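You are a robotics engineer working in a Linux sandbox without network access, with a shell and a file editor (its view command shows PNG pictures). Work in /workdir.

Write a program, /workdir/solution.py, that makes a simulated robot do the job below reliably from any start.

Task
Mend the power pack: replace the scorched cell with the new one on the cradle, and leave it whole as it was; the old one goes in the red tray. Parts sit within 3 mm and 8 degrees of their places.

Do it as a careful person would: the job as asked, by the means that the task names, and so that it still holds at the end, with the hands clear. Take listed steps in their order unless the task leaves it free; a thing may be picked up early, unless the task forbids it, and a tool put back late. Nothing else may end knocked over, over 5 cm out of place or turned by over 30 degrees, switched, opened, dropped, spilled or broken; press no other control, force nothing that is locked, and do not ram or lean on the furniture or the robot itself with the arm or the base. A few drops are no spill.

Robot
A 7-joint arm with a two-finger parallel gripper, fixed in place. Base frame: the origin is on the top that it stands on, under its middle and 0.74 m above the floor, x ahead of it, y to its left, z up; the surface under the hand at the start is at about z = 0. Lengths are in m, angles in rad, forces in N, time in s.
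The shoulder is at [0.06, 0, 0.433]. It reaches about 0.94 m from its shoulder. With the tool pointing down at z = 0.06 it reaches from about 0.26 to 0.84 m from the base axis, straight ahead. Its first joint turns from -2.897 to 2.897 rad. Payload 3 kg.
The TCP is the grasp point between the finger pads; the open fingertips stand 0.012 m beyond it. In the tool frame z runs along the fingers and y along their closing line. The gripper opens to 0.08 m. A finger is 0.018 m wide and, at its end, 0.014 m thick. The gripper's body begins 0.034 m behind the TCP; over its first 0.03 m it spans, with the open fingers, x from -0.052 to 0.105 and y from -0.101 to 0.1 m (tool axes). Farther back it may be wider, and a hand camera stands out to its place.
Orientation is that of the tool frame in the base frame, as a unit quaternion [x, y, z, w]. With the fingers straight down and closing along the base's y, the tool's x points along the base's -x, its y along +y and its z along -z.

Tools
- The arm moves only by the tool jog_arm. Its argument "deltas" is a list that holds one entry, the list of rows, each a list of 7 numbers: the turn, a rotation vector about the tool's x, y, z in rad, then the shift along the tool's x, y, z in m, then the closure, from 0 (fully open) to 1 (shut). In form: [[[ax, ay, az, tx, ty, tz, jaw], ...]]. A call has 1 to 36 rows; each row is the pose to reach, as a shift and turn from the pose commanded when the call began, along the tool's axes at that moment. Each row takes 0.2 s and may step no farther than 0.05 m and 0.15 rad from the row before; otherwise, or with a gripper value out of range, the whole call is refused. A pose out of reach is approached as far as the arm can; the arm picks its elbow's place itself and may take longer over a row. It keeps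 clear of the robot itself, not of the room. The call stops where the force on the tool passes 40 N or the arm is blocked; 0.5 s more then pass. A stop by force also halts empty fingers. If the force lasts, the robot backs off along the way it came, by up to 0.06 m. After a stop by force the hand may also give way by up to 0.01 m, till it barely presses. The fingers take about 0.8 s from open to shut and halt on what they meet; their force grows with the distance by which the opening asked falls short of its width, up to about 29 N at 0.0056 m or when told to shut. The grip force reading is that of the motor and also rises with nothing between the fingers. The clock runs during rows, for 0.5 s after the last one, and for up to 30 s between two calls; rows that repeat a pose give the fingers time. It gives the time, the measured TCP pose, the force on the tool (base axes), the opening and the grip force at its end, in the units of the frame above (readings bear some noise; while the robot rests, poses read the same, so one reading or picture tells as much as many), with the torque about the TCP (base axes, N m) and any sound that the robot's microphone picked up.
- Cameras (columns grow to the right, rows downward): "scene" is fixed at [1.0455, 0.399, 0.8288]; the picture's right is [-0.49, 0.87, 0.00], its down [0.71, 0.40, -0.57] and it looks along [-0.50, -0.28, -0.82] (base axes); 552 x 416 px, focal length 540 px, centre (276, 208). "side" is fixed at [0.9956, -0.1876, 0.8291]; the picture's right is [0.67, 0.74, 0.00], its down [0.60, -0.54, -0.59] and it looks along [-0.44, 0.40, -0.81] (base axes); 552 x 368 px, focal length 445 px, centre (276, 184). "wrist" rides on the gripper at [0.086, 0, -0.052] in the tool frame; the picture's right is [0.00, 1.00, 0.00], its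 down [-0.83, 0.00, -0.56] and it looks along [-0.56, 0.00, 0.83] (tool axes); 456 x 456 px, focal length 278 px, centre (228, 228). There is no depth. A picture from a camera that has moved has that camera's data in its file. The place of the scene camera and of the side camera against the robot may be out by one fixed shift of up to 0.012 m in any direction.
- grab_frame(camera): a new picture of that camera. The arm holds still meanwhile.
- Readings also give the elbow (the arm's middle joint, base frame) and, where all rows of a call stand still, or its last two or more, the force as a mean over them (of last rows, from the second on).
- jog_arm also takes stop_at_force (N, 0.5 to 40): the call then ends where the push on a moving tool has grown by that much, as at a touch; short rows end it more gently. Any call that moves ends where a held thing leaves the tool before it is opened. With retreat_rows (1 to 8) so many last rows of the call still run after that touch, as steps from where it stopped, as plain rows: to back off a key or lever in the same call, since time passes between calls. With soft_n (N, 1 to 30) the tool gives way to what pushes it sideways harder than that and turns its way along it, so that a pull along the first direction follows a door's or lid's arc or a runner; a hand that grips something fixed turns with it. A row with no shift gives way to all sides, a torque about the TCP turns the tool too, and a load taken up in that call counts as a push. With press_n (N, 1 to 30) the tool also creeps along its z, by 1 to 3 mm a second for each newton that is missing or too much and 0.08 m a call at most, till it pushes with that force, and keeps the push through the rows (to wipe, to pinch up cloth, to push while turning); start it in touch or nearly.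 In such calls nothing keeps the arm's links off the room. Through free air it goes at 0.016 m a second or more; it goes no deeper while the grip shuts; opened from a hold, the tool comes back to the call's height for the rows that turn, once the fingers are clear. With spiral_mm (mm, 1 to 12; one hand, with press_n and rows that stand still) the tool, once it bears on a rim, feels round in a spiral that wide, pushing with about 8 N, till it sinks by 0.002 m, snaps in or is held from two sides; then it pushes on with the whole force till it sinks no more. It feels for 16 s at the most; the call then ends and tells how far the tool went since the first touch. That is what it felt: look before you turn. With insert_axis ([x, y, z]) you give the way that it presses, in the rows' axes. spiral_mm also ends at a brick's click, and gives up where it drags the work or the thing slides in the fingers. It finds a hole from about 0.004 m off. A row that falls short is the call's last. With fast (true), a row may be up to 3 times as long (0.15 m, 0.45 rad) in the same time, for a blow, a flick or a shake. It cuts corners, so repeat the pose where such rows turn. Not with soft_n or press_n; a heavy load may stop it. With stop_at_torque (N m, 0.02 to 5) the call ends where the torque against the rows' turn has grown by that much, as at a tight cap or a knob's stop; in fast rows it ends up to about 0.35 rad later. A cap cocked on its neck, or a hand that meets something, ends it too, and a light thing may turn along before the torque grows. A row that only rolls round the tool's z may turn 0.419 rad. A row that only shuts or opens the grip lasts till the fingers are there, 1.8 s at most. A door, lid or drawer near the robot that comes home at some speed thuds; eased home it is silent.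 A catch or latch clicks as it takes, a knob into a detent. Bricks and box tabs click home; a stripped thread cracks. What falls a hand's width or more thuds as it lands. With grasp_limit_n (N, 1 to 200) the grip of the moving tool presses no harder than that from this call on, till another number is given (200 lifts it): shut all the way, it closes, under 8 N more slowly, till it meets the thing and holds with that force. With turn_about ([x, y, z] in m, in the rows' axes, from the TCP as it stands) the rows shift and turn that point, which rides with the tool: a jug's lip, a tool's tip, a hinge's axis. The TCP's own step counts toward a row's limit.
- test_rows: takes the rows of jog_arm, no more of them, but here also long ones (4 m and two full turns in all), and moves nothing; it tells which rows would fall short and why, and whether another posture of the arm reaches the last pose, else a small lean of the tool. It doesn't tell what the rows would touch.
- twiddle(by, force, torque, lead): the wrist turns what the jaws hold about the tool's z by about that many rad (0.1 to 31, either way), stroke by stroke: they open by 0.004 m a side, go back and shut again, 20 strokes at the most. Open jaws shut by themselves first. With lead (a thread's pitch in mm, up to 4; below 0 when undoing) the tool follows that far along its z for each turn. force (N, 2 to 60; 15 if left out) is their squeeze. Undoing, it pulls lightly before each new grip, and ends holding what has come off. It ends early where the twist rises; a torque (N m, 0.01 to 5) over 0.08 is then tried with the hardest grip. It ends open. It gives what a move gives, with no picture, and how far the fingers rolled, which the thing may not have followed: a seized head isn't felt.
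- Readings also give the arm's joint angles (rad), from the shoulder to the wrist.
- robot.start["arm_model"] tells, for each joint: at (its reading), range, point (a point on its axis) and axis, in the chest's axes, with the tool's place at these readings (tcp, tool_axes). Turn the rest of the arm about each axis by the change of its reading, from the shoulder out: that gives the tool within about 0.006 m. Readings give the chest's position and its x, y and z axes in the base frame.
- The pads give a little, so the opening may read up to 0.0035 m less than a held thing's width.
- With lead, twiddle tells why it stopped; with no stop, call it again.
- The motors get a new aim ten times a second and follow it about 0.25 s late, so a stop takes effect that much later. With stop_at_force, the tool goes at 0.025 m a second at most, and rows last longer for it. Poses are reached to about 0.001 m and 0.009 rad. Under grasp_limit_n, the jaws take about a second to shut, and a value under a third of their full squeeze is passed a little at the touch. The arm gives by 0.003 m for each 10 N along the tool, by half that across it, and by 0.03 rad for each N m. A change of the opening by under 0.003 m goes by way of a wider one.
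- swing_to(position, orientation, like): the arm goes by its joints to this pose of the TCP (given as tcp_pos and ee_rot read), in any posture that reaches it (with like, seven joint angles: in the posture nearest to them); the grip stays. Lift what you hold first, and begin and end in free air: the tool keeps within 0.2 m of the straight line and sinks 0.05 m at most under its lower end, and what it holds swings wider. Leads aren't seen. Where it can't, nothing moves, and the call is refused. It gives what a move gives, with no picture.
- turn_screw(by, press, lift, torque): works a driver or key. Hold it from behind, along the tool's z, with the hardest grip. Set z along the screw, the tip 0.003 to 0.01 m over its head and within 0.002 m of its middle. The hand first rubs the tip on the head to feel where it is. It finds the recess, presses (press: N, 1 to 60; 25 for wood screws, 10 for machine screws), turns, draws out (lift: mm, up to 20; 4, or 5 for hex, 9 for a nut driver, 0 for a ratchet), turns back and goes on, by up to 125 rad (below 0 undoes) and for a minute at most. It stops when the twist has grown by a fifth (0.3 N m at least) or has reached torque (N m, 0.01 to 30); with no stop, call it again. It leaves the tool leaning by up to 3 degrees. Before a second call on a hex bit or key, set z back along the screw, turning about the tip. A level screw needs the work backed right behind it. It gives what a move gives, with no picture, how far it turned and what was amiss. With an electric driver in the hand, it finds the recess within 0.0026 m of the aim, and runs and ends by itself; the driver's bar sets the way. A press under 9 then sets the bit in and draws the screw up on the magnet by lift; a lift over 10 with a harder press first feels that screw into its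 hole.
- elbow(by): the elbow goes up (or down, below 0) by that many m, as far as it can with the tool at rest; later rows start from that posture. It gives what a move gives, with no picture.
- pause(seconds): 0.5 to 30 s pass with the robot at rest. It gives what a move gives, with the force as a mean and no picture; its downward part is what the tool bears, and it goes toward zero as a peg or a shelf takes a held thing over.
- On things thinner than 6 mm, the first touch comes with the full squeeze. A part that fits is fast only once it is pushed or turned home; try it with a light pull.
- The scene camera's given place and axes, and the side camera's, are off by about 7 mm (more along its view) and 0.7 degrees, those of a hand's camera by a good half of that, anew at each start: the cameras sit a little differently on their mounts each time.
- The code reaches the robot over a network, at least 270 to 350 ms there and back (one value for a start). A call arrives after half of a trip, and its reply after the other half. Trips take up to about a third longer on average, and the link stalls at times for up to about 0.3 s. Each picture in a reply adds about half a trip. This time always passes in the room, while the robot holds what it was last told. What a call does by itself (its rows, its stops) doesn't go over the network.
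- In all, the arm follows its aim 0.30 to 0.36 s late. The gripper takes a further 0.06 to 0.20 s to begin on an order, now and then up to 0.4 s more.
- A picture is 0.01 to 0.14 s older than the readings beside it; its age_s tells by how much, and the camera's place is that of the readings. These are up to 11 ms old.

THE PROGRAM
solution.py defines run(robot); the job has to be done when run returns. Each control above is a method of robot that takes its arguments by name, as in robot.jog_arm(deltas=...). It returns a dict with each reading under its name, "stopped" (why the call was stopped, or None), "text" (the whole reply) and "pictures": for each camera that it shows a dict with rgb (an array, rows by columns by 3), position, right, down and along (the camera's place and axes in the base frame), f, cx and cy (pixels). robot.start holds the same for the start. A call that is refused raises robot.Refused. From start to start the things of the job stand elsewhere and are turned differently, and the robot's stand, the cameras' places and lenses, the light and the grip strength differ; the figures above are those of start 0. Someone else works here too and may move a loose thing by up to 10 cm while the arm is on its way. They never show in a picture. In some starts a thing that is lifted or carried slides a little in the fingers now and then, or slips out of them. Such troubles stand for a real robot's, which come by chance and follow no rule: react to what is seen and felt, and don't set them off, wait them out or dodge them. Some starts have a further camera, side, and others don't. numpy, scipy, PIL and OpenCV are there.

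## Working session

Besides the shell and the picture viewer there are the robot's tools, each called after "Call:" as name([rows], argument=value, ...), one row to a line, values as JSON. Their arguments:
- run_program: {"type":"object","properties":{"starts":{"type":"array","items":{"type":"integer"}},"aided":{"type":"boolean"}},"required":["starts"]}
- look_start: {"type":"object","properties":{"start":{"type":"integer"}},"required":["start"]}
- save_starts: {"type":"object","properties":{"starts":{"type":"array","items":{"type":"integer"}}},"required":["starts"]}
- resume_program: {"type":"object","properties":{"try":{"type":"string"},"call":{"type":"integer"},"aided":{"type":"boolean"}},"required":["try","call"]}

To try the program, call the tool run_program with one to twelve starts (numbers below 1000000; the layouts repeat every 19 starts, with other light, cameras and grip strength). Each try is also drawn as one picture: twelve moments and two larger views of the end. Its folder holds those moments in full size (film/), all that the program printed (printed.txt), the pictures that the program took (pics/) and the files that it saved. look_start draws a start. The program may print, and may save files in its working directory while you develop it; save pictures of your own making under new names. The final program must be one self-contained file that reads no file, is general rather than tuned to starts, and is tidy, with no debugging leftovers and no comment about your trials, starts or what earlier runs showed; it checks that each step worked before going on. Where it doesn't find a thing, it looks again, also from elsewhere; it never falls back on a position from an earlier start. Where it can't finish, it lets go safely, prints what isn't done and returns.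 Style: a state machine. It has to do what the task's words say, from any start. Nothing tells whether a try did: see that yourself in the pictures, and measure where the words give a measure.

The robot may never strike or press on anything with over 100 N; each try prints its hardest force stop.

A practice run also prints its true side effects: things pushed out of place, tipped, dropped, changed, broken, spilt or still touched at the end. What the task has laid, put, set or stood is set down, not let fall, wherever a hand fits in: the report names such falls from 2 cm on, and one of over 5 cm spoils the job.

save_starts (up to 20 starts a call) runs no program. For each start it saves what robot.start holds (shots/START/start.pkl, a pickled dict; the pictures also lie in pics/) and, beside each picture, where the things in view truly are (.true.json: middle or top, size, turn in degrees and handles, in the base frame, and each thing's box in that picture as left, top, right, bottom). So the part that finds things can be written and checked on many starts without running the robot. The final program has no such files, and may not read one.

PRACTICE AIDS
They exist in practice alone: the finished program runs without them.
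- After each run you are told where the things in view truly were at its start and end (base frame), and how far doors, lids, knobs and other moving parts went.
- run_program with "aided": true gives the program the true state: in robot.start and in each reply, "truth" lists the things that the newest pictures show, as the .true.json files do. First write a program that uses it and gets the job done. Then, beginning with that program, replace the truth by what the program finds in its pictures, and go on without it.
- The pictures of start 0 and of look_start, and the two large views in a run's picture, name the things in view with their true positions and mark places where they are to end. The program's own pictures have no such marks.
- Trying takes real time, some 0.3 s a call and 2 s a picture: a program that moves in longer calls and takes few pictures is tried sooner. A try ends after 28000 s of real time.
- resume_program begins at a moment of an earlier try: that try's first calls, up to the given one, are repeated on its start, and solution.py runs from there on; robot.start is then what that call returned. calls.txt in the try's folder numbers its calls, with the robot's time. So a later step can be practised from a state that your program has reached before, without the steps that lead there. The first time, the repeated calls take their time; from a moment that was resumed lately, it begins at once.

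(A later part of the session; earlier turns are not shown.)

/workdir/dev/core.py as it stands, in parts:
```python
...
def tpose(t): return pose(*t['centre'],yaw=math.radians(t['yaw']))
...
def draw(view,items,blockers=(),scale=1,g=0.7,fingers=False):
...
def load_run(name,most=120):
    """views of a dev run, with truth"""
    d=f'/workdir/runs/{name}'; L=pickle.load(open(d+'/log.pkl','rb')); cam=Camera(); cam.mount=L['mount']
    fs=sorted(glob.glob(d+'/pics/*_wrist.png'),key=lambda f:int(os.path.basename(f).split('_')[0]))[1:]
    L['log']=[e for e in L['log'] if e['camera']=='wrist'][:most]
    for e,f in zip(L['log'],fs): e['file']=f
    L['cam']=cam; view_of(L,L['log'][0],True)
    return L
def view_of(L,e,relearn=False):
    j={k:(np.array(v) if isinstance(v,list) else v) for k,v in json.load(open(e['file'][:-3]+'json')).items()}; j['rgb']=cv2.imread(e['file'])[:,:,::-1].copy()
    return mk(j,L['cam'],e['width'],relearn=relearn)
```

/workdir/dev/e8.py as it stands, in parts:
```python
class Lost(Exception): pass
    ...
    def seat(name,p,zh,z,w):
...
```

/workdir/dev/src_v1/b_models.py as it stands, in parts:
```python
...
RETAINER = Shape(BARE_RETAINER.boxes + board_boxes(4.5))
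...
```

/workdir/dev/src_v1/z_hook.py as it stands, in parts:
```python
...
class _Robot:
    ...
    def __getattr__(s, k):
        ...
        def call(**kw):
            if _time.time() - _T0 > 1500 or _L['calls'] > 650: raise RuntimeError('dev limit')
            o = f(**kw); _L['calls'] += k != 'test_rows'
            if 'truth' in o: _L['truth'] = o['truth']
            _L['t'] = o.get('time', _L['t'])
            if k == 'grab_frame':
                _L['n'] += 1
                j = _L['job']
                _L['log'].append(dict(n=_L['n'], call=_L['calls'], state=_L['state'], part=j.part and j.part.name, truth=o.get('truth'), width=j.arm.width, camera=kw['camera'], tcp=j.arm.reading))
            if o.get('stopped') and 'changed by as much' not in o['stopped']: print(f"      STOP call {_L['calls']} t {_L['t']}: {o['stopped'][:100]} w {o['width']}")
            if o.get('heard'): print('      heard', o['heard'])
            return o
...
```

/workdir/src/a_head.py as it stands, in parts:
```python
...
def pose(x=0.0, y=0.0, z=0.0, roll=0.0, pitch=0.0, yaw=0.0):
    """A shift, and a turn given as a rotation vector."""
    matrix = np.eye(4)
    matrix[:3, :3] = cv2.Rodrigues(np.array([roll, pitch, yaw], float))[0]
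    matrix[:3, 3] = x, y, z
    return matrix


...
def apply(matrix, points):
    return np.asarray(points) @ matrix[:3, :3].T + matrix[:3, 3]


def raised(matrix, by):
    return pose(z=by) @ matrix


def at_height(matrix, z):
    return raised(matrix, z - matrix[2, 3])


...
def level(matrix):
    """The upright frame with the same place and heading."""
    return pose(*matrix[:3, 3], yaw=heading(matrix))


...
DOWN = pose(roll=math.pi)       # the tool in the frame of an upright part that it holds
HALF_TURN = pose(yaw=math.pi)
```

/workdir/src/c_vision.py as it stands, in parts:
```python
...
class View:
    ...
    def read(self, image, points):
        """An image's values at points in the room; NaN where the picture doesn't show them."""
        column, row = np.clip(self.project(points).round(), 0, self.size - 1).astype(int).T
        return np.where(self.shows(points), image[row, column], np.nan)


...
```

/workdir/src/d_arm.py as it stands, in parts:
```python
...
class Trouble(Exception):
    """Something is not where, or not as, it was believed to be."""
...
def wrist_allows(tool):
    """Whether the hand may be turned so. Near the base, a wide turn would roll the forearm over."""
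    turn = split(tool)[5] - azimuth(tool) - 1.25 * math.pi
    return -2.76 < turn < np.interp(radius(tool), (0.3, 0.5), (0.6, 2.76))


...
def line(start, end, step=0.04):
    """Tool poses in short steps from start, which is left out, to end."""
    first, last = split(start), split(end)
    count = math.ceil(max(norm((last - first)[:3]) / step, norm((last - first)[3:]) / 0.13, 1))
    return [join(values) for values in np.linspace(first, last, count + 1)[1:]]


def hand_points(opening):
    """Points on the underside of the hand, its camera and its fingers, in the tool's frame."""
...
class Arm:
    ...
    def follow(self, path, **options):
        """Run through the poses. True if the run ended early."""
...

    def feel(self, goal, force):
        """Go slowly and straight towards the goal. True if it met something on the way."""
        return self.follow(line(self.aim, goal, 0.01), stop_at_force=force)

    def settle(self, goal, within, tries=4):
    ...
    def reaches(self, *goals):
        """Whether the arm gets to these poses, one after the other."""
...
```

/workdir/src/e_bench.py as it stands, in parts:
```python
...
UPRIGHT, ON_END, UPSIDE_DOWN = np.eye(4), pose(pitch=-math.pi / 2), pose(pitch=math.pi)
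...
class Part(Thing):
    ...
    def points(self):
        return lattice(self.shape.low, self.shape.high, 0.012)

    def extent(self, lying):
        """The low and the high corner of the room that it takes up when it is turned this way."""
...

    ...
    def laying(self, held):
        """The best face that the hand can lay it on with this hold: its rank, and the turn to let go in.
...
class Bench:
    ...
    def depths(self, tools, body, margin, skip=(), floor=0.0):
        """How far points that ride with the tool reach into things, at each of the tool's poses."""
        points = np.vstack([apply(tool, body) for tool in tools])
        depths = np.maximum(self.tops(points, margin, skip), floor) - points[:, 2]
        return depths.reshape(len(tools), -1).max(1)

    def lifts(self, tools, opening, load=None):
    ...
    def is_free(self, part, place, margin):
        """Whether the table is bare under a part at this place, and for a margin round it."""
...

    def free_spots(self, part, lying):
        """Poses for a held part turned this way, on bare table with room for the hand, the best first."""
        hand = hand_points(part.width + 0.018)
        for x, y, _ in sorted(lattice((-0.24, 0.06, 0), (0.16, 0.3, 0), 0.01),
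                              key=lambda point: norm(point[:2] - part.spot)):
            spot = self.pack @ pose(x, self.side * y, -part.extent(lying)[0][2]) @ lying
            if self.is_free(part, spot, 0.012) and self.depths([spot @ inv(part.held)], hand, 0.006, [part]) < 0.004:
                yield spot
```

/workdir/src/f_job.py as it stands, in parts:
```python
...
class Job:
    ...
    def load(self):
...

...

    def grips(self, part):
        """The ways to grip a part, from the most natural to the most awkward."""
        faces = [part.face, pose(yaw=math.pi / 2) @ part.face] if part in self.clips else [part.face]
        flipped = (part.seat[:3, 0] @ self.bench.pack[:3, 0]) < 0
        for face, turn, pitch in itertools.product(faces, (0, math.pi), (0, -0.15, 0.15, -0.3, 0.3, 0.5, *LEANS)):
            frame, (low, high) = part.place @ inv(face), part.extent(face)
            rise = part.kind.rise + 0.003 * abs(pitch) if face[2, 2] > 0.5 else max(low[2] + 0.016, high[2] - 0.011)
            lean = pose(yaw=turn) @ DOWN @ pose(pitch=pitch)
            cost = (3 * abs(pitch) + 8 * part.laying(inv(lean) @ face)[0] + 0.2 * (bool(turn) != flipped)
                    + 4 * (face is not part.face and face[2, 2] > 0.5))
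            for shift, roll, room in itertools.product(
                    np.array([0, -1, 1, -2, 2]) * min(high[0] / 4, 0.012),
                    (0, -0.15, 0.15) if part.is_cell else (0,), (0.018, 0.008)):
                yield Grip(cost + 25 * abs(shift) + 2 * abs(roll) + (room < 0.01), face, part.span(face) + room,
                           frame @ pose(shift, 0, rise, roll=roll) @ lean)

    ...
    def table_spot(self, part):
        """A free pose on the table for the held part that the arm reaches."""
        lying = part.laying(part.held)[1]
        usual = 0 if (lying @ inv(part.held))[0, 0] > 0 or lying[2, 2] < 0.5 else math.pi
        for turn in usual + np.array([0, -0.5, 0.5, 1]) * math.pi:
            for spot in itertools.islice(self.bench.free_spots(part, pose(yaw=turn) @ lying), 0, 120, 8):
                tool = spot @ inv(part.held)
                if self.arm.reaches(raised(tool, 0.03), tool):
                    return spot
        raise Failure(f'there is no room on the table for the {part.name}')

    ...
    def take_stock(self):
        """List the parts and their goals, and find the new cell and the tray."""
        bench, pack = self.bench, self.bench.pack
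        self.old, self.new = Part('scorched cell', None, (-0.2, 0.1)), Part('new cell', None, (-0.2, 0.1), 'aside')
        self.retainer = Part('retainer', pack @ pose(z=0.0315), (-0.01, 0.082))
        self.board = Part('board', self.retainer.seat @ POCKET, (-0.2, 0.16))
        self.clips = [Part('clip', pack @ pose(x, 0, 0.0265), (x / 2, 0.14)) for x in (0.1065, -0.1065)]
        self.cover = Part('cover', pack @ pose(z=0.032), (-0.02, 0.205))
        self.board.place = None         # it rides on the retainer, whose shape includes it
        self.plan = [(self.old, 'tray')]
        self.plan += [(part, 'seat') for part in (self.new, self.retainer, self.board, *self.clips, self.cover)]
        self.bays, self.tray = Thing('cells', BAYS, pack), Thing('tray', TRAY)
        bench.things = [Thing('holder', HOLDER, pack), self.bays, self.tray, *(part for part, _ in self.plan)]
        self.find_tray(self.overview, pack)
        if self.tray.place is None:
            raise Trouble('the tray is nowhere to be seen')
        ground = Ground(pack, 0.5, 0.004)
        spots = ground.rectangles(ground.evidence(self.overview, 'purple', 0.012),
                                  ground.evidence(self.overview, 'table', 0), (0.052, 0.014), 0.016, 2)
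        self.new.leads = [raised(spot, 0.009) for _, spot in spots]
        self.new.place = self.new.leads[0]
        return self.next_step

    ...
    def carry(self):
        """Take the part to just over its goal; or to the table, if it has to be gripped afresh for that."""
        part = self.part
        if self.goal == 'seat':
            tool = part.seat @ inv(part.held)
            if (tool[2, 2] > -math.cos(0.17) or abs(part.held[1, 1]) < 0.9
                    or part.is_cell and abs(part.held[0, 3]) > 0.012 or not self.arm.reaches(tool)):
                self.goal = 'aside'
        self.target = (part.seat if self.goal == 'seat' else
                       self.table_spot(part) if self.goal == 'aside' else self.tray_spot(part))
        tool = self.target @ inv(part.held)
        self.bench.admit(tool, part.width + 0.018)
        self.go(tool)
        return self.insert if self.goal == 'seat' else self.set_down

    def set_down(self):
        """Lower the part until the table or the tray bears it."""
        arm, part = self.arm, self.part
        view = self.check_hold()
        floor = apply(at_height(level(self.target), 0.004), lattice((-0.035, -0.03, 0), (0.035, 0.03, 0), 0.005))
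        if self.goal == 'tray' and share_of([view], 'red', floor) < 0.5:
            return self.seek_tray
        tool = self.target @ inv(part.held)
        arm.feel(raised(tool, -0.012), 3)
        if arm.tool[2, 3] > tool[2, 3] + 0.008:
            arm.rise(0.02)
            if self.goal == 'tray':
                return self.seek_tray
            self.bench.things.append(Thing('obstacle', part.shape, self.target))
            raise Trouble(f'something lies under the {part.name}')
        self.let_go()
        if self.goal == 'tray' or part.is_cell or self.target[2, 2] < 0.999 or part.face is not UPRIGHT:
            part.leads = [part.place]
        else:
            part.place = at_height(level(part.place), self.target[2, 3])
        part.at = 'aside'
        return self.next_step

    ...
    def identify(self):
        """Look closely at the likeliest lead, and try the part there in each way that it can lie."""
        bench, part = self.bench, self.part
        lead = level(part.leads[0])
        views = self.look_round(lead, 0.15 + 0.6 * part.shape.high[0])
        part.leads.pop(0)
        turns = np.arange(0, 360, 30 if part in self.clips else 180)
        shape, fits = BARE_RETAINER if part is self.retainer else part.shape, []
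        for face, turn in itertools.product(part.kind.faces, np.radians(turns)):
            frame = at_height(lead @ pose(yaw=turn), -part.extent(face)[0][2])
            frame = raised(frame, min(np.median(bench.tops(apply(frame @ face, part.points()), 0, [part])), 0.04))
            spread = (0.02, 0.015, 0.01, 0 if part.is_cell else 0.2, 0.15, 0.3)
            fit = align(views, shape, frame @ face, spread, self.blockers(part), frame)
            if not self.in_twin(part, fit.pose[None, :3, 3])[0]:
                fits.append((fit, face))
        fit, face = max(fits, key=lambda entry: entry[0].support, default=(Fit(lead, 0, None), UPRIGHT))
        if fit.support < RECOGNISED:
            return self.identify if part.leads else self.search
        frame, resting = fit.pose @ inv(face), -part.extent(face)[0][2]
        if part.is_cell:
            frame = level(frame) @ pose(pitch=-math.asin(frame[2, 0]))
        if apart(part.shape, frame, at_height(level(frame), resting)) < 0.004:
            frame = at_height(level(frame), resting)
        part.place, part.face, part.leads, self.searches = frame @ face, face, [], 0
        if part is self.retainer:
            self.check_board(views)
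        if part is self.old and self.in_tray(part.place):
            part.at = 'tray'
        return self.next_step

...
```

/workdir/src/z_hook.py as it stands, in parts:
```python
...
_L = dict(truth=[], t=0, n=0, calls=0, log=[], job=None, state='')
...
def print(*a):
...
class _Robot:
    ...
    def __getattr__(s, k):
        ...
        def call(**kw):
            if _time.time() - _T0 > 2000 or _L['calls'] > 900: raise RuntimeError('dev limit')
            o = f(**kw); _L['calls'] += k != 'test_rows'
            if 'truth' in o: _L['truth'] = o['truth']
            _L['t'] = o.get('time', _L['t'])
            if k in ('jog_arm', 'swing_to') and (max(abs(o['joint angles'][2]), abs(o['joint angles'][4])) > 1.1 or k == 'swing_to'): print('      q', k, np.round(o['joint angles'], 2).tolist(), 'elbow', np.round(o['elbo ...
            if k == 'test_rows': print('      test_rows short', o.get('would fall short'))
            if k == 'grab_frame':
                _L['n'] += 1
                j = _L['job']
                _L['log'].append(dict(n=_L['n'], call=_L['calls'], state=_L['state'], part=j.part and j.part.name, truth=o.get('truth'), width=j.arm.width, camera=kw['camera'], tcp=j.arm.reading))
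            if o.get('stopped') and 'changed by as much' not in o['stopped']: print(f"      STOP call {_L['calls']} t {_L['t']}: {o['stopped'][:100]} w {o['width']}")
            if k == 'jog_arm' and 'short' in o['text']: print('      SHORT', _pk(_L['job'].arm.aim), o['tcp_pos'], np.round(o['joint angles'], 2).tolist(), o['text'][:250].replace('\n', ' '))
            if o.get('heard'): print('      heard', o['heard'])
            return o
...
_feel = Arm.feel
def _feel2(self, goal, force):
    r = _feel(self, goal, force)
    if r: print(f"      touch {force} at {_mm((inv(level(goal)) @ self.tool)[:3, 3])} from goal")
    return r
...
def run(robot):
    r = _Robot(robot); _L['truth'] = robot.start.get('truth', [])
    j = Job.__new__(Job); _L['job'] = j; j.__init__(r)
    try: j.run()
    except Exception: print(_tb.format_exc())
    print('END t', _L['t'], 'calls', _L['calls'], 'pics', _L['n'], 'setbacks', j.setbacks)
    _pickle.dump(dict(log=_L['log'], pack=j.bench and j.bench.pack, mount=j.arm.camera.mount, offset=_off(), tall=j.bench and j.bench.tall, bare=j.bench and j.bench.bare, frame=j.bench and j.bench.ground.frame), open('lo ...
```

```bash
cd /workdir && cp -r src dev/src_v2 && python3 - <<'EOF'
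import re
def sub(path, old, new, n=1):
    s = open(path).read()
    assert s.count(old) >= 1, (path, old)
    open(path, 'w').write(s.replace(old, new) if n == 0 else s.replace(old, new, n))
E, F, D = 'src/e_bench.py', 'src/f_job.py', 'src/d_arm.py'
sub(D, '''    def feel(self, goal, force):
        """Go slowly and straight towards the goal. True if it met something on the way."""
        return self.follow(line(self.aim, goal, 0.01), stop_at_force=force)
''', '''    def feel(self, goal, force, step=0.01):
        """Go slowly and straight towards the goal. True if it met something on the way."""
        return self.follow(line(self.aim, goal, step), stop_at_force=force)
''')
sub(F, '''        arm.feel(raised(tool, -0.012), 3)
        if arm.tool''', '''        if not arm.feel(raised(tool, 0.005), 3):
            arm.feel(raised(tool, -0.012), 3, 0.002)
        if arm.tool''')
sub(E, '''        points = np.vstack([apply(tool, body) for tool in tools])
        depths = np.maximum(self.tops(points, margin, skip), floor) - points[:, 2]
''', '''        points = np.vstack([apply(tool, body) for tool in tools])
        tops = self.tops(points, margin, skip)
        depths = np.where(tops > max(floor, 0), tops, floor) - points[:, 2]
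''')
sub(E, '''    def free_spots(self, part, lying):
        """Poses for a held part turned this way, on bare table with room for the hand, the best first."""
        hand = hand_points(part.width + 0.018)
''', '''    def free_spots(self, part, lying, grips):
        """Poses for a part turned this way, on bare table with room for these grips, the best first."""
        hand = hand_points(max(part.width, part.kind.width) + 0.018)
''')
sub(E, '''            if self.is_free(part, spot, 0.012) and self.depths([spot @ inv(part.held)], hand, 0.006, [part]) < 0.004:
''', '''            if self.is_free(part, spot, 0.012) and self.depths(spot @ grips, hand, 0.006, [part], -1).max() < 0:
''')
sub(F, '''        lying = part.laying(part.held)[1]
        usual = 0 if (lying @ inv(part.held))[0, 0] > 0 or lying[2, 2] < 0.5 else math.pi
        for turn in usual + np.array([0, -0.5, 0.5, 1]) * math.pi:
            for spot in itertools.islice(self.bench.free_spots(part, pose(yaw=turn) @ lying), 0, 120, 8):
                tool = spot @ inv(part.held)
                if self.arm.reaches(raised(tool, 0.03), tool):
                    return spot
''', '''        rank, lying = part.laying(part.held)
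        ahead, grips = self.ahead(part), [inv(part.held)]
        if rank == 0:
            grips.append(pose(z=part.kind.rise, yaw=ahead) @ DOWN)
        for turn in ahead + np.array([0, -0.5, 0.5, 1]) * math.pi:
            spots = self.bench.free_spots(part, pose(yaw=turn) @ lying, np.array(grips))
            for spot in itertools.islice(spots, 0, 120, 8):
                tool = spot @ grips[0]
                if wrist_allows(spot @ grips[-1]) and self.arm.reaches(raised(tool, 0.03), tool):
                    return spot
''')
sub(F, '''        """A free pose on the table for the held part that the arm reaches."""''',
       '''        """A free pose on the table where the hand can let go of the part, and grip it again."""''')
sub(F, '''    def grips(self, part):''', '''    def ahead(self, part):
        """The heading of a part's seat in the pack: none or half a turn."""
        return math.pi * (part.seat[:3, 0] @ self.bench.pack[:3, 0] < 0)

    def grips(self, part):''')
sub(F, '''        flipped = (part.seat[:3, 0] @ self.bench.pack[:3, 0]) < 0
''', '')
sub(F, '''0.2 * (bool(turn) != flipped)''', '''0.2 * (turn != self.ahead(part))''')
sub(F, '''                self.goal = 'aside'
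        self.target = (''', '''                self.goal = 'aside'
                raise Trouble(f'the {part.name} needs a better grip')
        self.target = (''')
sub(F, '''part.is_cell or self.target[2, 2] < 0.999 or part.face is not UPRIGHT:
            part.leads = [part.place]
        else:
            part.place = at_height(level(part.place), self.target[2, 3])
''', '''part.is_cell or self.target[2, 2] < 0.999:
            part.leads = [part.place]
        else:
            part.place, part.face = at_height(level(part.place), self.target[2, 3]), UPRIGHT
''')
sub(F, '''        frame, resting = fit.pose @ inv(face), -part.extent(face)[0][2]
        if part.is_cell:
            frame = level(frame) @ pose(pitch=-math.asin(frame[2, 0]))
''', '''        frame, resting = fit.pose @ inv(face), -part.extent(face)[0][2]
        if part.is_cell:
            frame = level(frame) @ pose(pitch=-math.asin(frame[2, 0]))
        elif fit.pose[:3, 0] @ part.place[:3, 0] < 0:       # its ends look alike: take the smaller turn
            frame, face = frame @ HALF_TURN, HALF_TURN @ face @ HALF_TURN
''')
sub(F, "(-0.02, 0.205)", "(-0.02, 0.22)")
H = 'src/z_hook.py'
sub(H, "> 2000 or _L['calls'] > 900", "> 1500 or _L['calls'] > 650")
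sub(H, '''def _feel2(self, goal, force):
    r = _feel(self, goal, force)''', '''def _feel2(self, goal, force, *a):
    r = _feel(self, goal, force, *a)''')
sub(H, "    r = _Robot(robot);", "    import os; print('cwd', os.getcwd(), __name__, os.path.exists('/workdir/dev/core.py'))\n    r = _Robot(robot);")
EOF
./mk.sh dev
```

```text
1495 solution.py
```

Call:
run_program(starts=[32,18,25,38,39,40,41,42,43,44,45,46], aided=true)

```text
start 32: the program ran to its end; ended at 370 s after 204 calls; force stops 0; side effects: none; picture: runs/023_start32/film.png
truly, at the start (base frame, m): cell middle [0.139, 0.496, 0.009], turned -12.0 degrees; battery cover middle [0.329, 0.378, 0.032], turned -135.0 degrees; scrap top [0.538, 0.587, 0.004], turned -135.0 degrees; cradle middle [0.12, 0.191, 0.008], turned -135.0 degrees
truly, at the end (base frame, m): cell middle [0.353, 0.403, 0.024], turned -135.0 degrees; battery cover middle [0.329, 0.378, 0.032], turned -135.0 degrees; scorched cell middle [0.545, 0.591, 0.013], turned -129.0 degrees; scrap top [0.538, 0.587, 0.004], turned -135.0 degrees; leaflet middle [0.465, 0.193, 0.133], turned -152.0 degrees; cradle middle [0.12, 0.191, 0.008], turned -135.0 degrees; red tray middle [0.538, 0.587, 0.011], turned -135.0 degrees
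370 The pack is mended.
370 END t 369.7 calls 203 pics 53 setbacks 0

start 18: the program ran to its end; ended at 393 s after 220 calls; force stops 0; side effects: none; picture: runs/023_start18/film.png
truly, at the start (base frame, m): cell middle [0.331, 0.295, 0.009], turned 42.0 degrees; battery cover middle [0.435, 0.272, 0.032], turned -135.0 degrees; scrap top [0.644, 0.481, 0.004], turned -135.0 degrees; leaflet middle [0.709, 0.143, 0.133], turned -140.0 degrees; red tray middle [0.644, 0.481, 0.011], turned -135.0 degrees; cradle middle [0.226, 0.085, 0.008], turned -135.0 degrees
truly, at the end (base frame, m): cell middle [0.459, 0.297, 0.024], turned -135.0 degrees; battery cover middle [0.435, 0.272, 0.032], turned -135.0 degrees; scorched cell middle [0.652, 0.479, 0.013], turned -141.0 degrees; scrap top [0.644, 0.481, 0.004], turned -135.0 degrees; cradle middle [0.226, 0.085, 0.008], turned -135.0 degrees; leaflet middle [0.709, 0.143, 0.133], turned -140.0 degrees; red tray middle [0.644, 0.481, 0.011], turned -135.0 degrees
393 The pack is mended.
393 END t 392.8 calls 219 pics 53 setbacks 0

start 25: the program ran to its end; ended at 507 s after 266 calls; force stops 0; side effects: none; picture: runs/023_start25/film.png
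truly, at the start (base frame, m): cell middle [0.256, 0.27, 0.009], turned -60.0 degrees; battery cover middle [0.506, 0.201, 0.032], turned -135.0 degrees; scrap top [0.714, 0.41, 0.004], turned -135.0 degrees; tape measure middle [0.502, -0.332, 0.033], turned -160.0 degrees; leaflet middle [0.683, -0.006, 0.133], turned -115.0 degrees; cradle middle [0.297, 0.014, 0.008], turned -135.0 degrees
truly, at the end (base frame, m): cell middle [0.53, 0.226, 0.024], turned -135.0 degrees; battery cover middle [0.506, 0.201, 0.032], turned -135.0 degrees; scorched cell middle [0.71, 0.405, 0.013], turned -148.0 degrees; scrap top [0.714, 0.41, 0.004], turned -135.0 degrees; cradle middle [0.297, 0.014, 0.008], turned -135.0 degrees; leaflet middle [0.683, -0.006, 0.133], turned -115.0 degrees; red tray middle [0.714, 0.41, 0.011], turned -135.0 degrees
216 Setback: the new cell lay too close to something.
271 NOTE new cell lies (133.7 -227.6 9.0 | 0 0 1310) tilt 37 [-0.004, 0.022] -> next_step true-est[-0.4 0.0 -0.5 yaw 0.4 tilt 37]
302 Setback: the new cell needs a better grip.
507 The pack is mended.
507 END t 506.6 calls 263 pics 72 setbacks 2

start 38: the program ran to its end; ended at 439 s after 221 calls; force stops 0; side effects: none; picture: runs/023_start38/film.png
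truly, at the start (base frame, m): cell middle [0.318, -0.06, 0.009], turned 108.0 degrees; battery cover middle [0.5, 0.135, 0.032], turned 180.0 degrees; scrap top [0.795, 0.135, 0.004], turned 180.0 degrees; leaflet middle [0.583, -0.181, 0.133], turned 174.0 degrees; cradle middle [0.22, 0.15, 0.008], turned 180.0 degrees
truly, at the end (base frame, m): cell middle [0.535, 0.136, 0.024], turned 180.0 degrees; battery cover middle [0.5, 0.135, 0.032], turned -180.0 degrees; scorched cell middle [0.8, 0.133, 0.013], turned -169.0 degrees; scrap top [0.795, 0.135, 0.004], turned 180.0 degrees; cradle middle [0.22, 0.15, 0.008], turned 180.0 degrees; leaflet middle [0.583, -0.181, 0.133], turned 174.0 degrees; red tray middle [0.795, 0.135, 0.011], turned 180.0 degrees
232 Setback: the new cell needs a better grip.
438 The pack is mended.
438 END t 438.4 calls 219 pics 60 setbacks 1

start 39: the program ran to its end; ended at 365 s after 197 calls; force stops 0; side effects: none; picture: runs/023_start39/film.png
truly, at the start (base frame, m): cell middle [0.294, -0.036, 0.009], turned 114.0 degrees; battery cover middle [0.5, 0.135, 0.032], turned 180.0 degrees; scrap top [0.795, 0.135, 0.004], turned 180.0 degrees; cradle middle [0.22, 0.15, 0.008], turned 180.0 degrees
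truly, at the end (base frame, m): cell middle [0.535, 0.136, 0.024], turned 180.0 degrees; battery cover middle [0.5, 0.135, 0.032], turned 180.0 degrees; scorched cell middle [0.799, 0.133, 0.013], turned -170.0 degrees; scrap top [0.795, 0.135, 0.004], turned -180.0 degrees; cradle middle [0.22, 0.15, 0.008], turned 180.0 degrees; leaflet middle [0.595, -0.168, 0.133], turned -167.0 degrees; red tray middle [0.795, 0.135, 0.011], turned -180.0 degrees
365 The pack is mended.
365 END t 364.9 calls 195 pics 53 setbacks 0

start 40: the program ran to its end; ended at 441 s after 255 calls; force stops 0; side effects: none; picture: runs/023_start40/film.png
truly, at the start (base frame, m): cell middle [0.235, 0.039, 0.009], turned 73.0 degrees; battery cover middle [0.435, 0.131, 0.032], turned -135.0 degrees; scrap top [0.643, 0.339, 0.004], turned -135.0 degrees; red tray middle [0.643, 0.339, 0.011], turned -135.0 degrees
truly, at the end (base frame, m): cell middle [0.459, 0.156, 0.024], turned -135.0 degrees; battery cover middle [0.435, 0.131, 0.032], turned -135.0 degrees; scorched cell middle [0.654, 0.346, 0.013], turned -150.0 degrees; scrap top [0.643, 0.339, 0.004], turned -135.0 degrees; cradle middle [0.226, -0.057, 0.008], turned -135.0 degrees; leaflet middle [0.686, -0.019, 0.133], turned -125.0 degrees; red tray middle [0.643, 0.339, 0.011], turned -135.0 degrees
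240 Setback: the new cell needs a better grip.
441 The pack is mended.
441 END t 440.6 calls 238 pics 60 setbacks 1

start 41: the program ran to its end; ended at 538 s after 346 calls; force stops 0; side effects: none; picture: runs/023_start41/film.png
truly, at the start (base frame, m): cell middle [0.251, 0.265, 0.009], turned 140.0 degrees; battery cover middle [0.506, 0.201, 0.032], turned -135.0 degrees; scrap top [0.714, 0.41, 0.004], turned -135.0 degrees; leaflet middle [0.688, 0.018, 0.133], turned -134.0 degrees; cradle middle [0.297, 0.014, 0.008], turned -135.0 degrees; tape measure middle [0.502, -0.332, 0.033], turned -160.0 degrees
truly, at the end (base frame, m): cell middle [0.531, 0.226, 0.024], turned -135.0 degrees; battery cover middle [0.506, 0.201, 0.032], turned -135.0 degrees; scorched cell middle [0.712, 0.403, 0.013], turned -148.0 degrees; scrap top [0.714, 0.41, 0.004], turned -135.0 degrees; cradle middle [0.297, 0.014, 0.008], turned -135.0 degrees; leaflet middle [0.688, 0.018, 0.133], turned -134.0 degrees; red tray middle [0.714, 0.41, 0.011], turned -135.0 degrees
234 Setback: the new cell lay too close to something.
286 Setback: the arm did not get through.
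538 The pack is mended.
538 END t 537.5 calls 258 pics 59 setbacks 2

start 42: the program ran to its end; ended at 416 s after 246 calls; force stops 0; side effects: none; picture: runs/023_start42/film.png
truly, at the start (base frame, m): cell middle [0.42, 0.375, 0.009], turned -8.0 degrees; battery cover middle [0.47, 0.166, 0.032], turned -135.0 degrees; scrap top [0.679, 0.375, 0.004], turned -135.0 degrees; leaflet middle [0.679, -0.049, 0.133], turned -128.0 degrees; tape measure middle [0.467, -0.368, 0.033], turned -160.0 degrees; cradle middle [0.262, -0.021, 0.008], turned -135.0 degrees
truly, at the end (base frame, m): cell middle [0.495, 0.192, 0.024], turned -135.0 degrees; battery cover middle [0.471, 0.166, 0.033], turned -135.0 degrees; scorched cell middle [0.684, 0.378, 0.013], turned -149.0 degrees; scrap top [0.679, 0.375, 0.004], turned -135.0 degrees; cradle middle [0.262, -0.021, 0.008], turned -135.0 degrees; leaflet middle [0.679, -0.049, 0.133], turned -128.0 degrees; red tray middle [0.679, 0.375, 0.011], turned -135.0 degrees
266 Setback: the retainer did not go in.
275 Setback: the retainer did not go in.
360 Setback: the clip did not go in.
416 The pack is mended.
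416 END t 416.1 calls 246 pics 59 setbacks 3

start 43: the program ran to its end; ended at 395 s after 228 calls; force stops 0; side effects: none; picture: runs/023_start43/film.png
truly, at the start (base frame, m): cell middle [0.273, -0.139, 0.013], turned 152.0 degrees; battery cover middle [0.435, 0.131, 0.032], turned -135.0 degrees; scrap top [0.644, 0.339, 0.004], turned -135.0 degrees; leaflet middle [0.678, -0.105, 0.133], turned -139.0 degrees; cradle middle [0.228, -0.096, 0.008], turned -96.0 degrees
truly, at the end (base frame, m): cell middle [0.459, 0.156, 0.024], turned -135.0 degrees; battery cover middle [0.435, 0.131, 0.032], turned -135.0 degrees; scorched cell middle [0.651, 0.344, 0.013], turned -150.0 degrees; scrap top [0.644, 0.339, 0.004], turned -135.0 degrees; cradle middle [0.228, -0.096, 0.008], turned -96.0 degrees; leaflet middle [0.678, -0.105, 0.133], turned -139.0 degrees; red tray middle [0.644, 0.339, 0.011], turned -135.0 degrees
394 The pack is mended.
394 END t 394.5 calls 220 pics 53 setbacks 0

start 44: the program ran to its end; ended at 541 s after 278 calls; force stops 0; side effects: none; picture: runs/023_start44/film.png
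truly, at the start (base frame, m): cell middle [0.256, 0.27, 0.009], turned -60.0 degrees; battery cover middle [0.506, 0.201, 0.032], turned -135.0 degrees; scrap top [0.714, 0.41, 0.004], turned -135.0 degrees
truly, at the end (base frame, m): cell middle [0.53, 0.227, 0.024], turned -135.0 degrees; battery cover middle [0.506, 0.201, 0.032], turned -135.0 degrees; scorched cell middle [0.707, 0.406, 0.013], turned -148.0 degrees; scrap top [0.714, 0.41, 0.004], turned -135.0 degrees; cradle middle [0.297, 0.014, 0.008], turned -135.0 degrees; leaflet middle [0.683, -0.006, 0.133], turned -115.0 degrees; red tray middle [0.714, 0.41, 0.011], turned -135.0 degrees
229 Setback: the new cell lay too close to something.
286 NOTE new cell lies (134.9 -225.8 9.0 | 0 0 1310) tilt 37 [-0.004, 0.022] -> next_step true-est[-0.5 -0.1 -0.4 yaw 0.2 tilt 37]
318 Setback: the new cell needs a better grip.
521 Setback: the cover did not go in.
541 The pack is mended.
541 END t 540.8 calls 275 pics 74 setbacks 3

start 45: the program ran to its end; ended at 423 s after 225 calls; force stops 0; side effects: none; picture: runs/023_start45/film.png
truly, at the start (base frame, m): cell middle [-0.042, 0.377, 0.009], turned -32.0 degrees; battery cover middle [0.115, 0.45, 0.032], turned -90.0 degrees; scrap top [0.115, 0.745, 0.004], turned -90.0 degrees; leaflet middle [0.353, 0.408, 0.133], turned -80.0 degrees; red tray middle [0.115, 0.745, 0.011], turned -90.0 degrees
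truly, at the end (base frame, m): cell middle [0.114, 0.485, 0.024], turned -90.0 degrees; battery cover middle [0.115, 0.45, 0.032], turned -90.0 degrees; scorched cell middle [0.12, 0.75, 0.013], turned -94.0 degrees; scrap top [0.115, 0.745, 0.004], turned -90.0 degrees; leaflet middle [0.353, 0.408, 0.133], turned -80.0 degrees; cradle middle [0.1, 0.17, 0.008], turned -90.0 degrees; red tray middle [0.115, 0.745, 0.011], turned -90.0 degrees
267 Setback: the retainer is not in the fingers.
269 Setback: the part left the fingers.
423 The pack is mended.
423 END t 422.8 calls 225 pics 58 setbacks 2

start 46: the program ran to its end; ended at 453 s after 249 calls; force stops 0; side effects: none; picture: runs/023_start46/film.png
truly, at the start (base frame, m): cell middle [0.123, 0.344, 0.009], turned -39.0 degrees; battery cover middle [0.329, 0.378, 0.032], turned -135.0 degrees; scrap top [0.538, 0.587, 0.004], turned -135.0 degrees; cradle middle [0.12, 0.191, 0.008], turned -135.0 degrees
truly, at the end (base frame, m): battery cover middle [0.329, 0.378, 0.032], turned -135.0 degrees; scorched cell middle [0.546, 0.591, 0.013], turned -129.0 degrees; scrap top [0.538, 0.587, 0.004], turned -135.0 degrees; cradle middle [0.12, 0.191, 0.008], turned -135.0 degrees; leaflet middle [0.568, 0.164, 0.133], turned -124.0 degrees; red tray middle [0.538, 0.587, 0.011], turned -135.0 degrees
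307 NOTE clip lies (111.1 -169.4 11.0 | 0 0 209) tilt 0 [0.0, 0.023] -> next_step true-est[-0.3 -0.1 -0.4 yaw 0.1 tilt 0]
328 Setback: the clip needs a better grip.
453 The pack is mended.
453 END t 452.6 calls 248 pics 64 setbacks 1
```

```bash
cd /workdir && grep cwd runs/023_start42/log.txt; awk '/locate new cell seat/{p=1} p' runs/023_start42/log.txt | grep -v -E " (carry|lift|recover) " | head -90 | cut -c1-150; grep -A6 calibrate runs/023_start42/log.txt | cut -c60-220
```

```text
cwd /workdir/runs/023_start42 <run_path> True
 207.5 c112 locate new cell seat
      fit#34 0.94 moved[0.4 -0.2 0.0 0.0 0.0 -0.3] (-112.8 -182.7 9.4 | 0 0 2217) true-est[-0.6 -0.1 -0.5 yaw -0.0 tilt 0]
 217.5 c115 grasp new cell seat
      held -0.2 -0.0 -8.0 -0.0 1.9 0.0 w 0.0173
      fit#35 0.89 moved[-0.4 -0.2 0.7 0.0 11.5 0.2] (-112.5 -183.0 29.1 | -12 8 2214) true-est[-0.2 -0.0 -1.2 yaw 0.2 tilt 1]
 234.8 c123 insert new cell seat
      fit#36 0.83 moved[1.1 -0.1 0.5 -0.1 -15.3 0.2] (-32.9 -0.2 48.4 | -1 -17 1) true-est[-1.0 0.2 -1.4 yaw -0.0 tilt 1]
      touch 8 at -0.3 0.5 5.6 from goal
 241.5 c128 verify new cell seat
      fit#37 0.88 moved[0.6 -0.6 2.0 -0.0 -1.6 0.5] (-34.1 -0.6 26.0 | -0 -2 0) true-est[-1.9 -0.0 -2.1 yaw -0.0 tilt 6]
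 243.8 c130 locate retainer seat
      fit#38 0.83 moved[-1.1 0.0 0.0 0.0 0.0 -3.2] (-9.9 -79.8 4.5 | 0 0 -0) true-est[-0.6 -0.0 1.4 yaw 0.0 tilt 0]
 247.3 c132 grasp retainer seat
      held -0.2 -0.0 -8.1 -0.0 -1.1 0.0 w 0.0236
      fit#39 0.77 moved[0.9 -0.2 1.3 1.4 -12.1 6.3] (-9.5 -79.6 25.7 | 4 -13 -2) true-est[-1.8 0.5 0.3 yaw 0.2 tilt 0]
 260.6 c139 insert retainer seat
      fit#40 0.75 moved[0.4 -0.1 1.4 0.8 16.8 1.2] (0.9 0.0 44.9 | 3 13 0) true-est[-2.3 0.1 -1.0 yaw 0.0 tilt 1]
      touch 8 at 1.2 0.3 8.9 from goal
Setback: the retainer did not go in.
      fit#41 0.77 moved[0.1 -0.0 -0.1 0.5 -12.9 -1.8] (-1.1 -0.5 48.8 | 4 -8 -11) true-est[-3.1 0.5 -0.9 yaw -0.3 tilt 0]
 270.2 c147 insert retainer seat
      fit#42 0.76 moved[-0.0 0.0 0.1 0.9 0.9 -0.5] (-1.2 -0.7 46.4 | 2 2 -3) true-est[-2.3 0.0 -0.5 yaw 0.2 tilt 0]
      touch 8 at -0.2 -0.3 9.9 from goal
Setback: the retainer did not go in.
      fit#43 0.73 moved[-1.8 0.0 0.1 0.5 -20.7 -1.3] (-1.0 -0.3 50.6 | -8 -18 -4) true-est[-0.4 0.4 -0.6 yaw 0.3 tilt 1]
 278.7 c154 insert retainer seat
      fit#44 0.73 moved[-0.0 0.0 -0.0 0.4 0.2 -0.2] (-0.2 0.0 46.3 | -1 3 3) true-est[-0.5 0.8 -1.3 yaw -0.1 tilt 0]
      touch 8 at -0.1 0.0 6.2 from goal
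 287.4 c161 verify retainer seat
      fit#45 0.87 moved[1.6 0.1 3.4 0.0 -1.2 -5.4] (1.6 0.1 34.9 | 0 -1 -5) true-est[-2.3 0.7 -2.0 yaw 0.3 tilt 0]
      fit#45 0.69 moved[-2.5 -0.0 -0.4 0.0 0.0 -0.2] (-0.9 0.1 40.6 | 0 0 -6) true-est[0.2 0.7 -7.7 yaw 0.4 tilt 0]
 290.0 c163 locate clip seat
      fit#46 0.71 moved[-0.3 -0.0 0.0 0.0 0.0 -7.1] (49.5 -140.5 11.5 | 0 0 -6) true-est[-0.7 -0.1 -0.6 yaw 0.4 tilt 0]
 293.8 c165 grasp clip seat
      held 0.7 -0.0 -8.1 0.0 3.7 0.0 w 0.0285
      fit#47 0.57 moved[-0.0 -0.2 1.5 -0.0 -14.5 0.1] (48.9 -140.8 33.3 | -1 -15 -9) true-est[-0.8 -0.5 -1.4 yaw 0.5 tilt 0]
 307.9 c172 insert clip seat
      fit#48 0.91 moved[0.1 -0.0 0.1 -0.7 -3.8 0.4] (106.9 0.2 53.2 | -0 -2 2) true-est[-0.8 -0.1 -1.3 yaw -0.1 tilt 1]
      fit#48 0.89 moved[-0.5 -0.1 2.1 -0.9 0.0 0.5] (1.1 -0.0 33.6 | -1 0 -5) true-est[-1.8 0.8 -0.7 yaw 0.3 tilt 0]
      heard snap
      touch 8 at 0.3 -0.0 5.4 from goal
 323.3 c185 verify clip seat
      fit#49 0.79 moved[0.4 -0.0 1.1 -0.0 -1.6 -2.3] (106.9 -0.0 27.6 | -0 -2 -2) true-est[-0.8 0.1 -0.7 yaw 0.2 tilt 0]
 325.5 c187 locate clip seat
      fit#50 0.70 moved[-0.5 -0.1 0.0 0.0 0.0 0.1] (-51.2 -140.9 11.5 | 0 0 -3) true-est[-0.4 0.2 -0.6 yaw 0.2 tilt 0]
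 329.5 c189 grasp clip seat
      held 0.2 -0.0 -6.9 0.0 -2.6 0.0 w 0.0287
      fit#51 0.58 moved[0.1 -0.2 1.5 0.2 -28.1 0.1] (-50.8 -141.9 33.3 | 1 -33 -7) true-est[-0.7 -0.1 -1.4 yaw 0.4 tilt 0]
 344.0 c196 insert clip seat
      fit#52 0.82 moved[0.0 -0.0 0.1 0.5 0.7 0.0] (-107.6 -0.3 54.3 | 6 1 -3) true-est[-0.5 -0.4 -1.4 yaw 0.2 tilt 2]
      fit#52 0.86 moved[-0.6 0.2 2.3 31.6 -0.0 0.4] (1.0 0.3 33.8 | 32 -0 -5) true-est[-1.7 0.5 -0.9 yaw 0.3 tilt 0]
      touch 8 at 0.1 0.5 7.0 from goal
Setback: the clip did not go in.
      fit#53 0.78 moved[0.0 -0.0 -0.2 -0.1 54.2 0.0] (-106.2 0.3 58.2 | 6 54 -2) true-est[-0.5 0.4 -1.3 yaw 0.1 tilt 2]
 365.9 c214 insert clip seat
      fit#54 0.84 moved[-0.1 0.0 0.1 -0.4 -43.6 0.0] (-106.7 0.3 54.0 | 1 -36 -2) true-est[-0.8 -0.3 -1.1 yaw 0.1 tilt 1]
      fit#54 0.85 moved[-0.8 -0.0 2.1 25.7 -0.0 4.0] (0.8 0.1 33.6 | 26 -0 -1) true-est[-0.8 0.0 -0.7 yaw 0.1 tilt 0]
      heard snap
      touch 8 at 0.3 0.0 5.5 from goal
 378.3 c224 verify clip seat
      fit#55 0.79 moved[0.5 -0.2 1.1 0.0 -0.7 1.0] (-106.0 -0.2 27.6 | 0 -1 1) true-est[-0.7 0.9 -0.7 yaw -0.0 tilt 0]
 380.5 c226 locate cover seat
      fit#56 1.00 moved[-0.3 0.1 0.0 0.0 0.0 -2.1] (-19.2 -260.4 17.0 | 0 0 -4) true-est[-0.4 0.3 -0.1 yaw 0.2 tilt 0]
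 384.8 c228 grasp cover seat
      held 0.1 -0.0 -5.6 -0.0 0.8 -0.0 w 0.0398
      fit#57 0.97 moved[-0.0 -0.2 0.5 0.0 -2.8 -1.2] (-19.0 -259.7 37.8 | 2 -1 -3) true-est[-0.7 -0.4 -0.9 yaw 0.2 tilt 0]
 401.9 c236 insert cover seat
      fit#58 0.97 moved[0.0 -0.0 0.3 0.0 2.8 0.2] (1.2 -0.2 68.7 | 1 1 -10) true-est[-1.2 0.2 -0.7 yaw -0.4 tilt 0]
      heard snap
      touch 8 at 0.1 0.1 5.5 from goal
 411.6 c243 verify cover seat
      fit#59 0.99 moved[0.4 -0.1 0.6 0.0 11.9 0.0] (0.4 -0.1 32.6 | 0 12 0) true-est[-1.1 0.9 0.3 yaw 0.0 tilt 0]
 414.1 c245 finish cover seat
The pack is mended.
END t 416.1 calls 246 pics 59 setbacks 3

0.0 | 0 0 4) true-est[0.1 0.1 32.0 yaw 0.0 tilt 0] mount 1.9 -3.9 -8.8 -0.5 5.1 -4.2
0.0 | 0 0 4) true-est[-0.0 -0.0 32.0 yaw 0.0 tilt 0] mount 1.8 -4.7 -8.7 -4.7 5.0 -4.5
0.0 | 0 0 4) true-est[-0.1 -0.1 32.0 yaw 0.0 tilt 0] mount 1.8 -4.8 -8.7 -4.9 5.1 -4.4
 0.0 | 0 0 4) true-est[-0.1 -0.1 32.0 yaw 0.0 tilt 0] mount 1.8 -4.8 -8.7 -5.2 5.1 -4.5
0.0 | 0 0 4) true-est[5.3 -6.9 32.0 yaw 0.0 tilt 0] mount -5.0 0.4 -5.6 -0.8 5.1 -4.3
.0 | 0 0 4) true-est[5.2 -7.0 32.0 yaw 0.0 tilt 0] mount -5.1 -0.3 -5.8 -4.5 5.0 -4.7
```

```bash
cd /workdir && cat dev/core.py; ls runs/023_start42/pics | tail -5; python3 -c "
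import pickle
L=pickle.load(open('runs/023_start42/log.pkl','rb'))
for t in L['log'][-1]['truth']: print(t)
"
```

```text
import glob,os,pickle,time,json
for _f in sorted(glob.glob('/workdir/src/[a-y]_*.py')): exec(compile(open(_f).read(),_f,'exec'))
from maps import truth
def tpose(t): return pose(*t['centre'],yaw=math.radians(t['yaw']))
def mm(v,n=1): return np.round(np.asarray(v,float)*1000,n).tolist()
def draw(view,items,blockers=(),scale=1,g=0.7,fingers=False):
    im=view.rgb if hasattr(view,'rgb') else np.repeat(view.contrast[...,:1],3,2)
    im=cv2.resize((255*(np.clip(im,0,255)/255.)**g).astype('u1')[:,:,::-1].copy(),None,fx=scale,fy=scale,interpolation=cv2.INTER_CUBIC)
    for k,(sh,pl) in enumerate(items):
        e=visible_edges(view,sh,pl,blockers)
        for u in view.project(apply(pl,e['point'])): cv2.circle(im,tuple(int(x) for x in np.round((u+.5)*scale-.5)),1,[(0,255,0),(0,0,255),(255,0,255),(255,255,0)][k%4],-1)
    if fingers:
        for b in finger_boxes(view.opening):
            c=np.array(list(itertools.product(*zip(b.low,b.high)))); h=cv2.convexHull((view.project(apply(view.tool,c))*scale).astype('i4')); cv2.polylines(im,[h],True,(0,255,255),1)
    return im
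def sheet(ims,cols,out='a',scale=1):
    H=max(i.shape[0] for i in ims);W=max(i.shape[1] for i in ims)
    ims=[cv2.copyMakeBorder(i,0,H-i.shape[0],0,W-i.shape[1],0) for i in ims]
    while len(ims)%cols: ims.append(ims[0]*0)
    im=np.vstack([np.hstack(ims[i:i+cols]) for i in range(0,len(ims),cols)])
    cv2.imwrite(f'/workdir/pics/{out}.png',cv2.resize(im,None,fx=scale,fy=scale,interpolation=cv2.INTER_AREA))
def mk(pic,cam,opening=None,**k):
    v=View(pic,cam,opening,**k); v.rgb=pic['rgb']; return v
def load_run(name,most=120):
    """views of a dev run, with truth"""
    d=f'/workdir/runs/{name}'; L=pickle.load(open(d+'/log.pkl','rb')); cam=Camera(); cam.mount=L['mount']
    fs=sorted(glob.glob(d+'/pics/*_wrist.png'),key=lambda f:int(os.path.basename(f).split('_')[0]))[1:]
    L['log']=[e for e in L['log'] if e['camera']=='wrist'][:most]
    for e,f in zip(L['log'],fs): e['file']=f
    L['cam']=cam; view_of(L,L['log'][0],True)
    return L
def view_of(L,e,relearn=False):
    j={k:(np.array(v) if isinstance(v,list) else v) for k,v in json.load(open(e['file'][:-3]+'json')).items()}; j['rgb']=cv2.imread(e['file'])[:,:,::-1].copy()
    return mk(j,L['cam'],e['width'],relearn=relearn)
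273_wrist.png
275_wrist.json
275_wrist.png
284_wrist.json
284_wrist.png
{'name': 'cell', 'centre': [0.495, 0.192, 0.024], 'size': [0.065, 0.018, 0.018], 'yaw': -135.0, 'tilt': 7, 'foot_top_z': [0.014, 0.034]}
{'name': 'battery cover', 'centre': [0.471, 0.166, 0.033], 'size': [0.302, 0.04, 0.034], 'yaw': -135.0, 'tilt': 0, 'foot_top_z': [0.015, 0.05]}
{'name': 'scorched cell', 'centre': [0.684, 0.378, 0.013], 'size': [0.065, 0.018, 0.018], 'yaw': -149.0, 'tilt': 15, 'foot_top_z': [0.002, 0.025]}
{'name': 'scrap', 'top': [0.679, 0.375, 0.004], 'size': [0.134, 0.114], 'yaw': -135.0}
{'name': 'cradle', 'centre': [0.262, -0.021, 0.008], 'size': [0.096, 0.064, 0.015], 'yaw': -135.0, 'tilt': 0, 'foot_top_z': [0.0, 0.015]}
{'name': 'leaflet', 'centre': [0.679, -0.049, 0.133], 'size': [0.42, 0.193, 0.265], 'yaw': -128.0, 'tilt': 0, 'foot_top_z': [0.0, 0.265]}
{'name': 'red tray', 'centre': [0.679, 0.375, 0.011], 'size': [0.14, 0.12, 0.022], 'yaw': -135.0, 'tilt': 0, 'foot_top_z': [0.0, 0.022]}
```

```bash
cd /workdir/dev && cat > t8.py <<'EOF'
from core import *
L=load_run('023_start42'); off=L['offset']
ims=[]
for n in (40,45):
    e=L['log'][n-1]; v=view_of(L,e)
    t=[t for t in e['truth'] if t['name']=='cell retainer'][0]; print(t, [x for x in e['truth'] if 'board' in x['name']])
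    P=pose(*off)@tpose(t)@pose(z=-0.0015)
    im=draw(v,[(RETAINER,P)],scale=4,g=0.6)
    ims.append(im[0:1824,612:1212])
im=np.hstack([i[:900] for i in ims]+[i[700:1600] for i in ims]); cv2.imwrite('../pics/a.png',cv2.resize(im,None,fx=0.7,fy=0.7,interpolation=cv2.INTER_AREA))
EOF
python3 t8.py
```

```text
{'name': 'cell retainer', 'centre': [0.471, 0.167, 0.044], 'size': [0.294, 0.024, 0.013], 'yaw': -135.0, 'tilt': 1, 'foot_top_z': [0.036, 0.052]} [{'name': 'protection board', 'centre': [0.471, 0.167, 0.052], 'size': [0.11, 0.016, 0.01], 'yaw': -135.0, 'tilt': 1, 'foot_top_z': [0.047, 0.057]}]
{'name': 'cell retainer', 'centre': [0.471, 0.166, 0.033], 'size': [0.294, 0.024, 0.013], 'yaw': -135.0, 'tilt': 0, 'foot_top_z': [0.027, 0.039]} [{'name': 'protection board', 'centre': [0.471, 0.166, 0.041], 'size': [0.11, 0.016, 0.01], 'yaw': -135.0, 'tilt': 0, 'foot_top_z': [0.036, 0.046]}]
```

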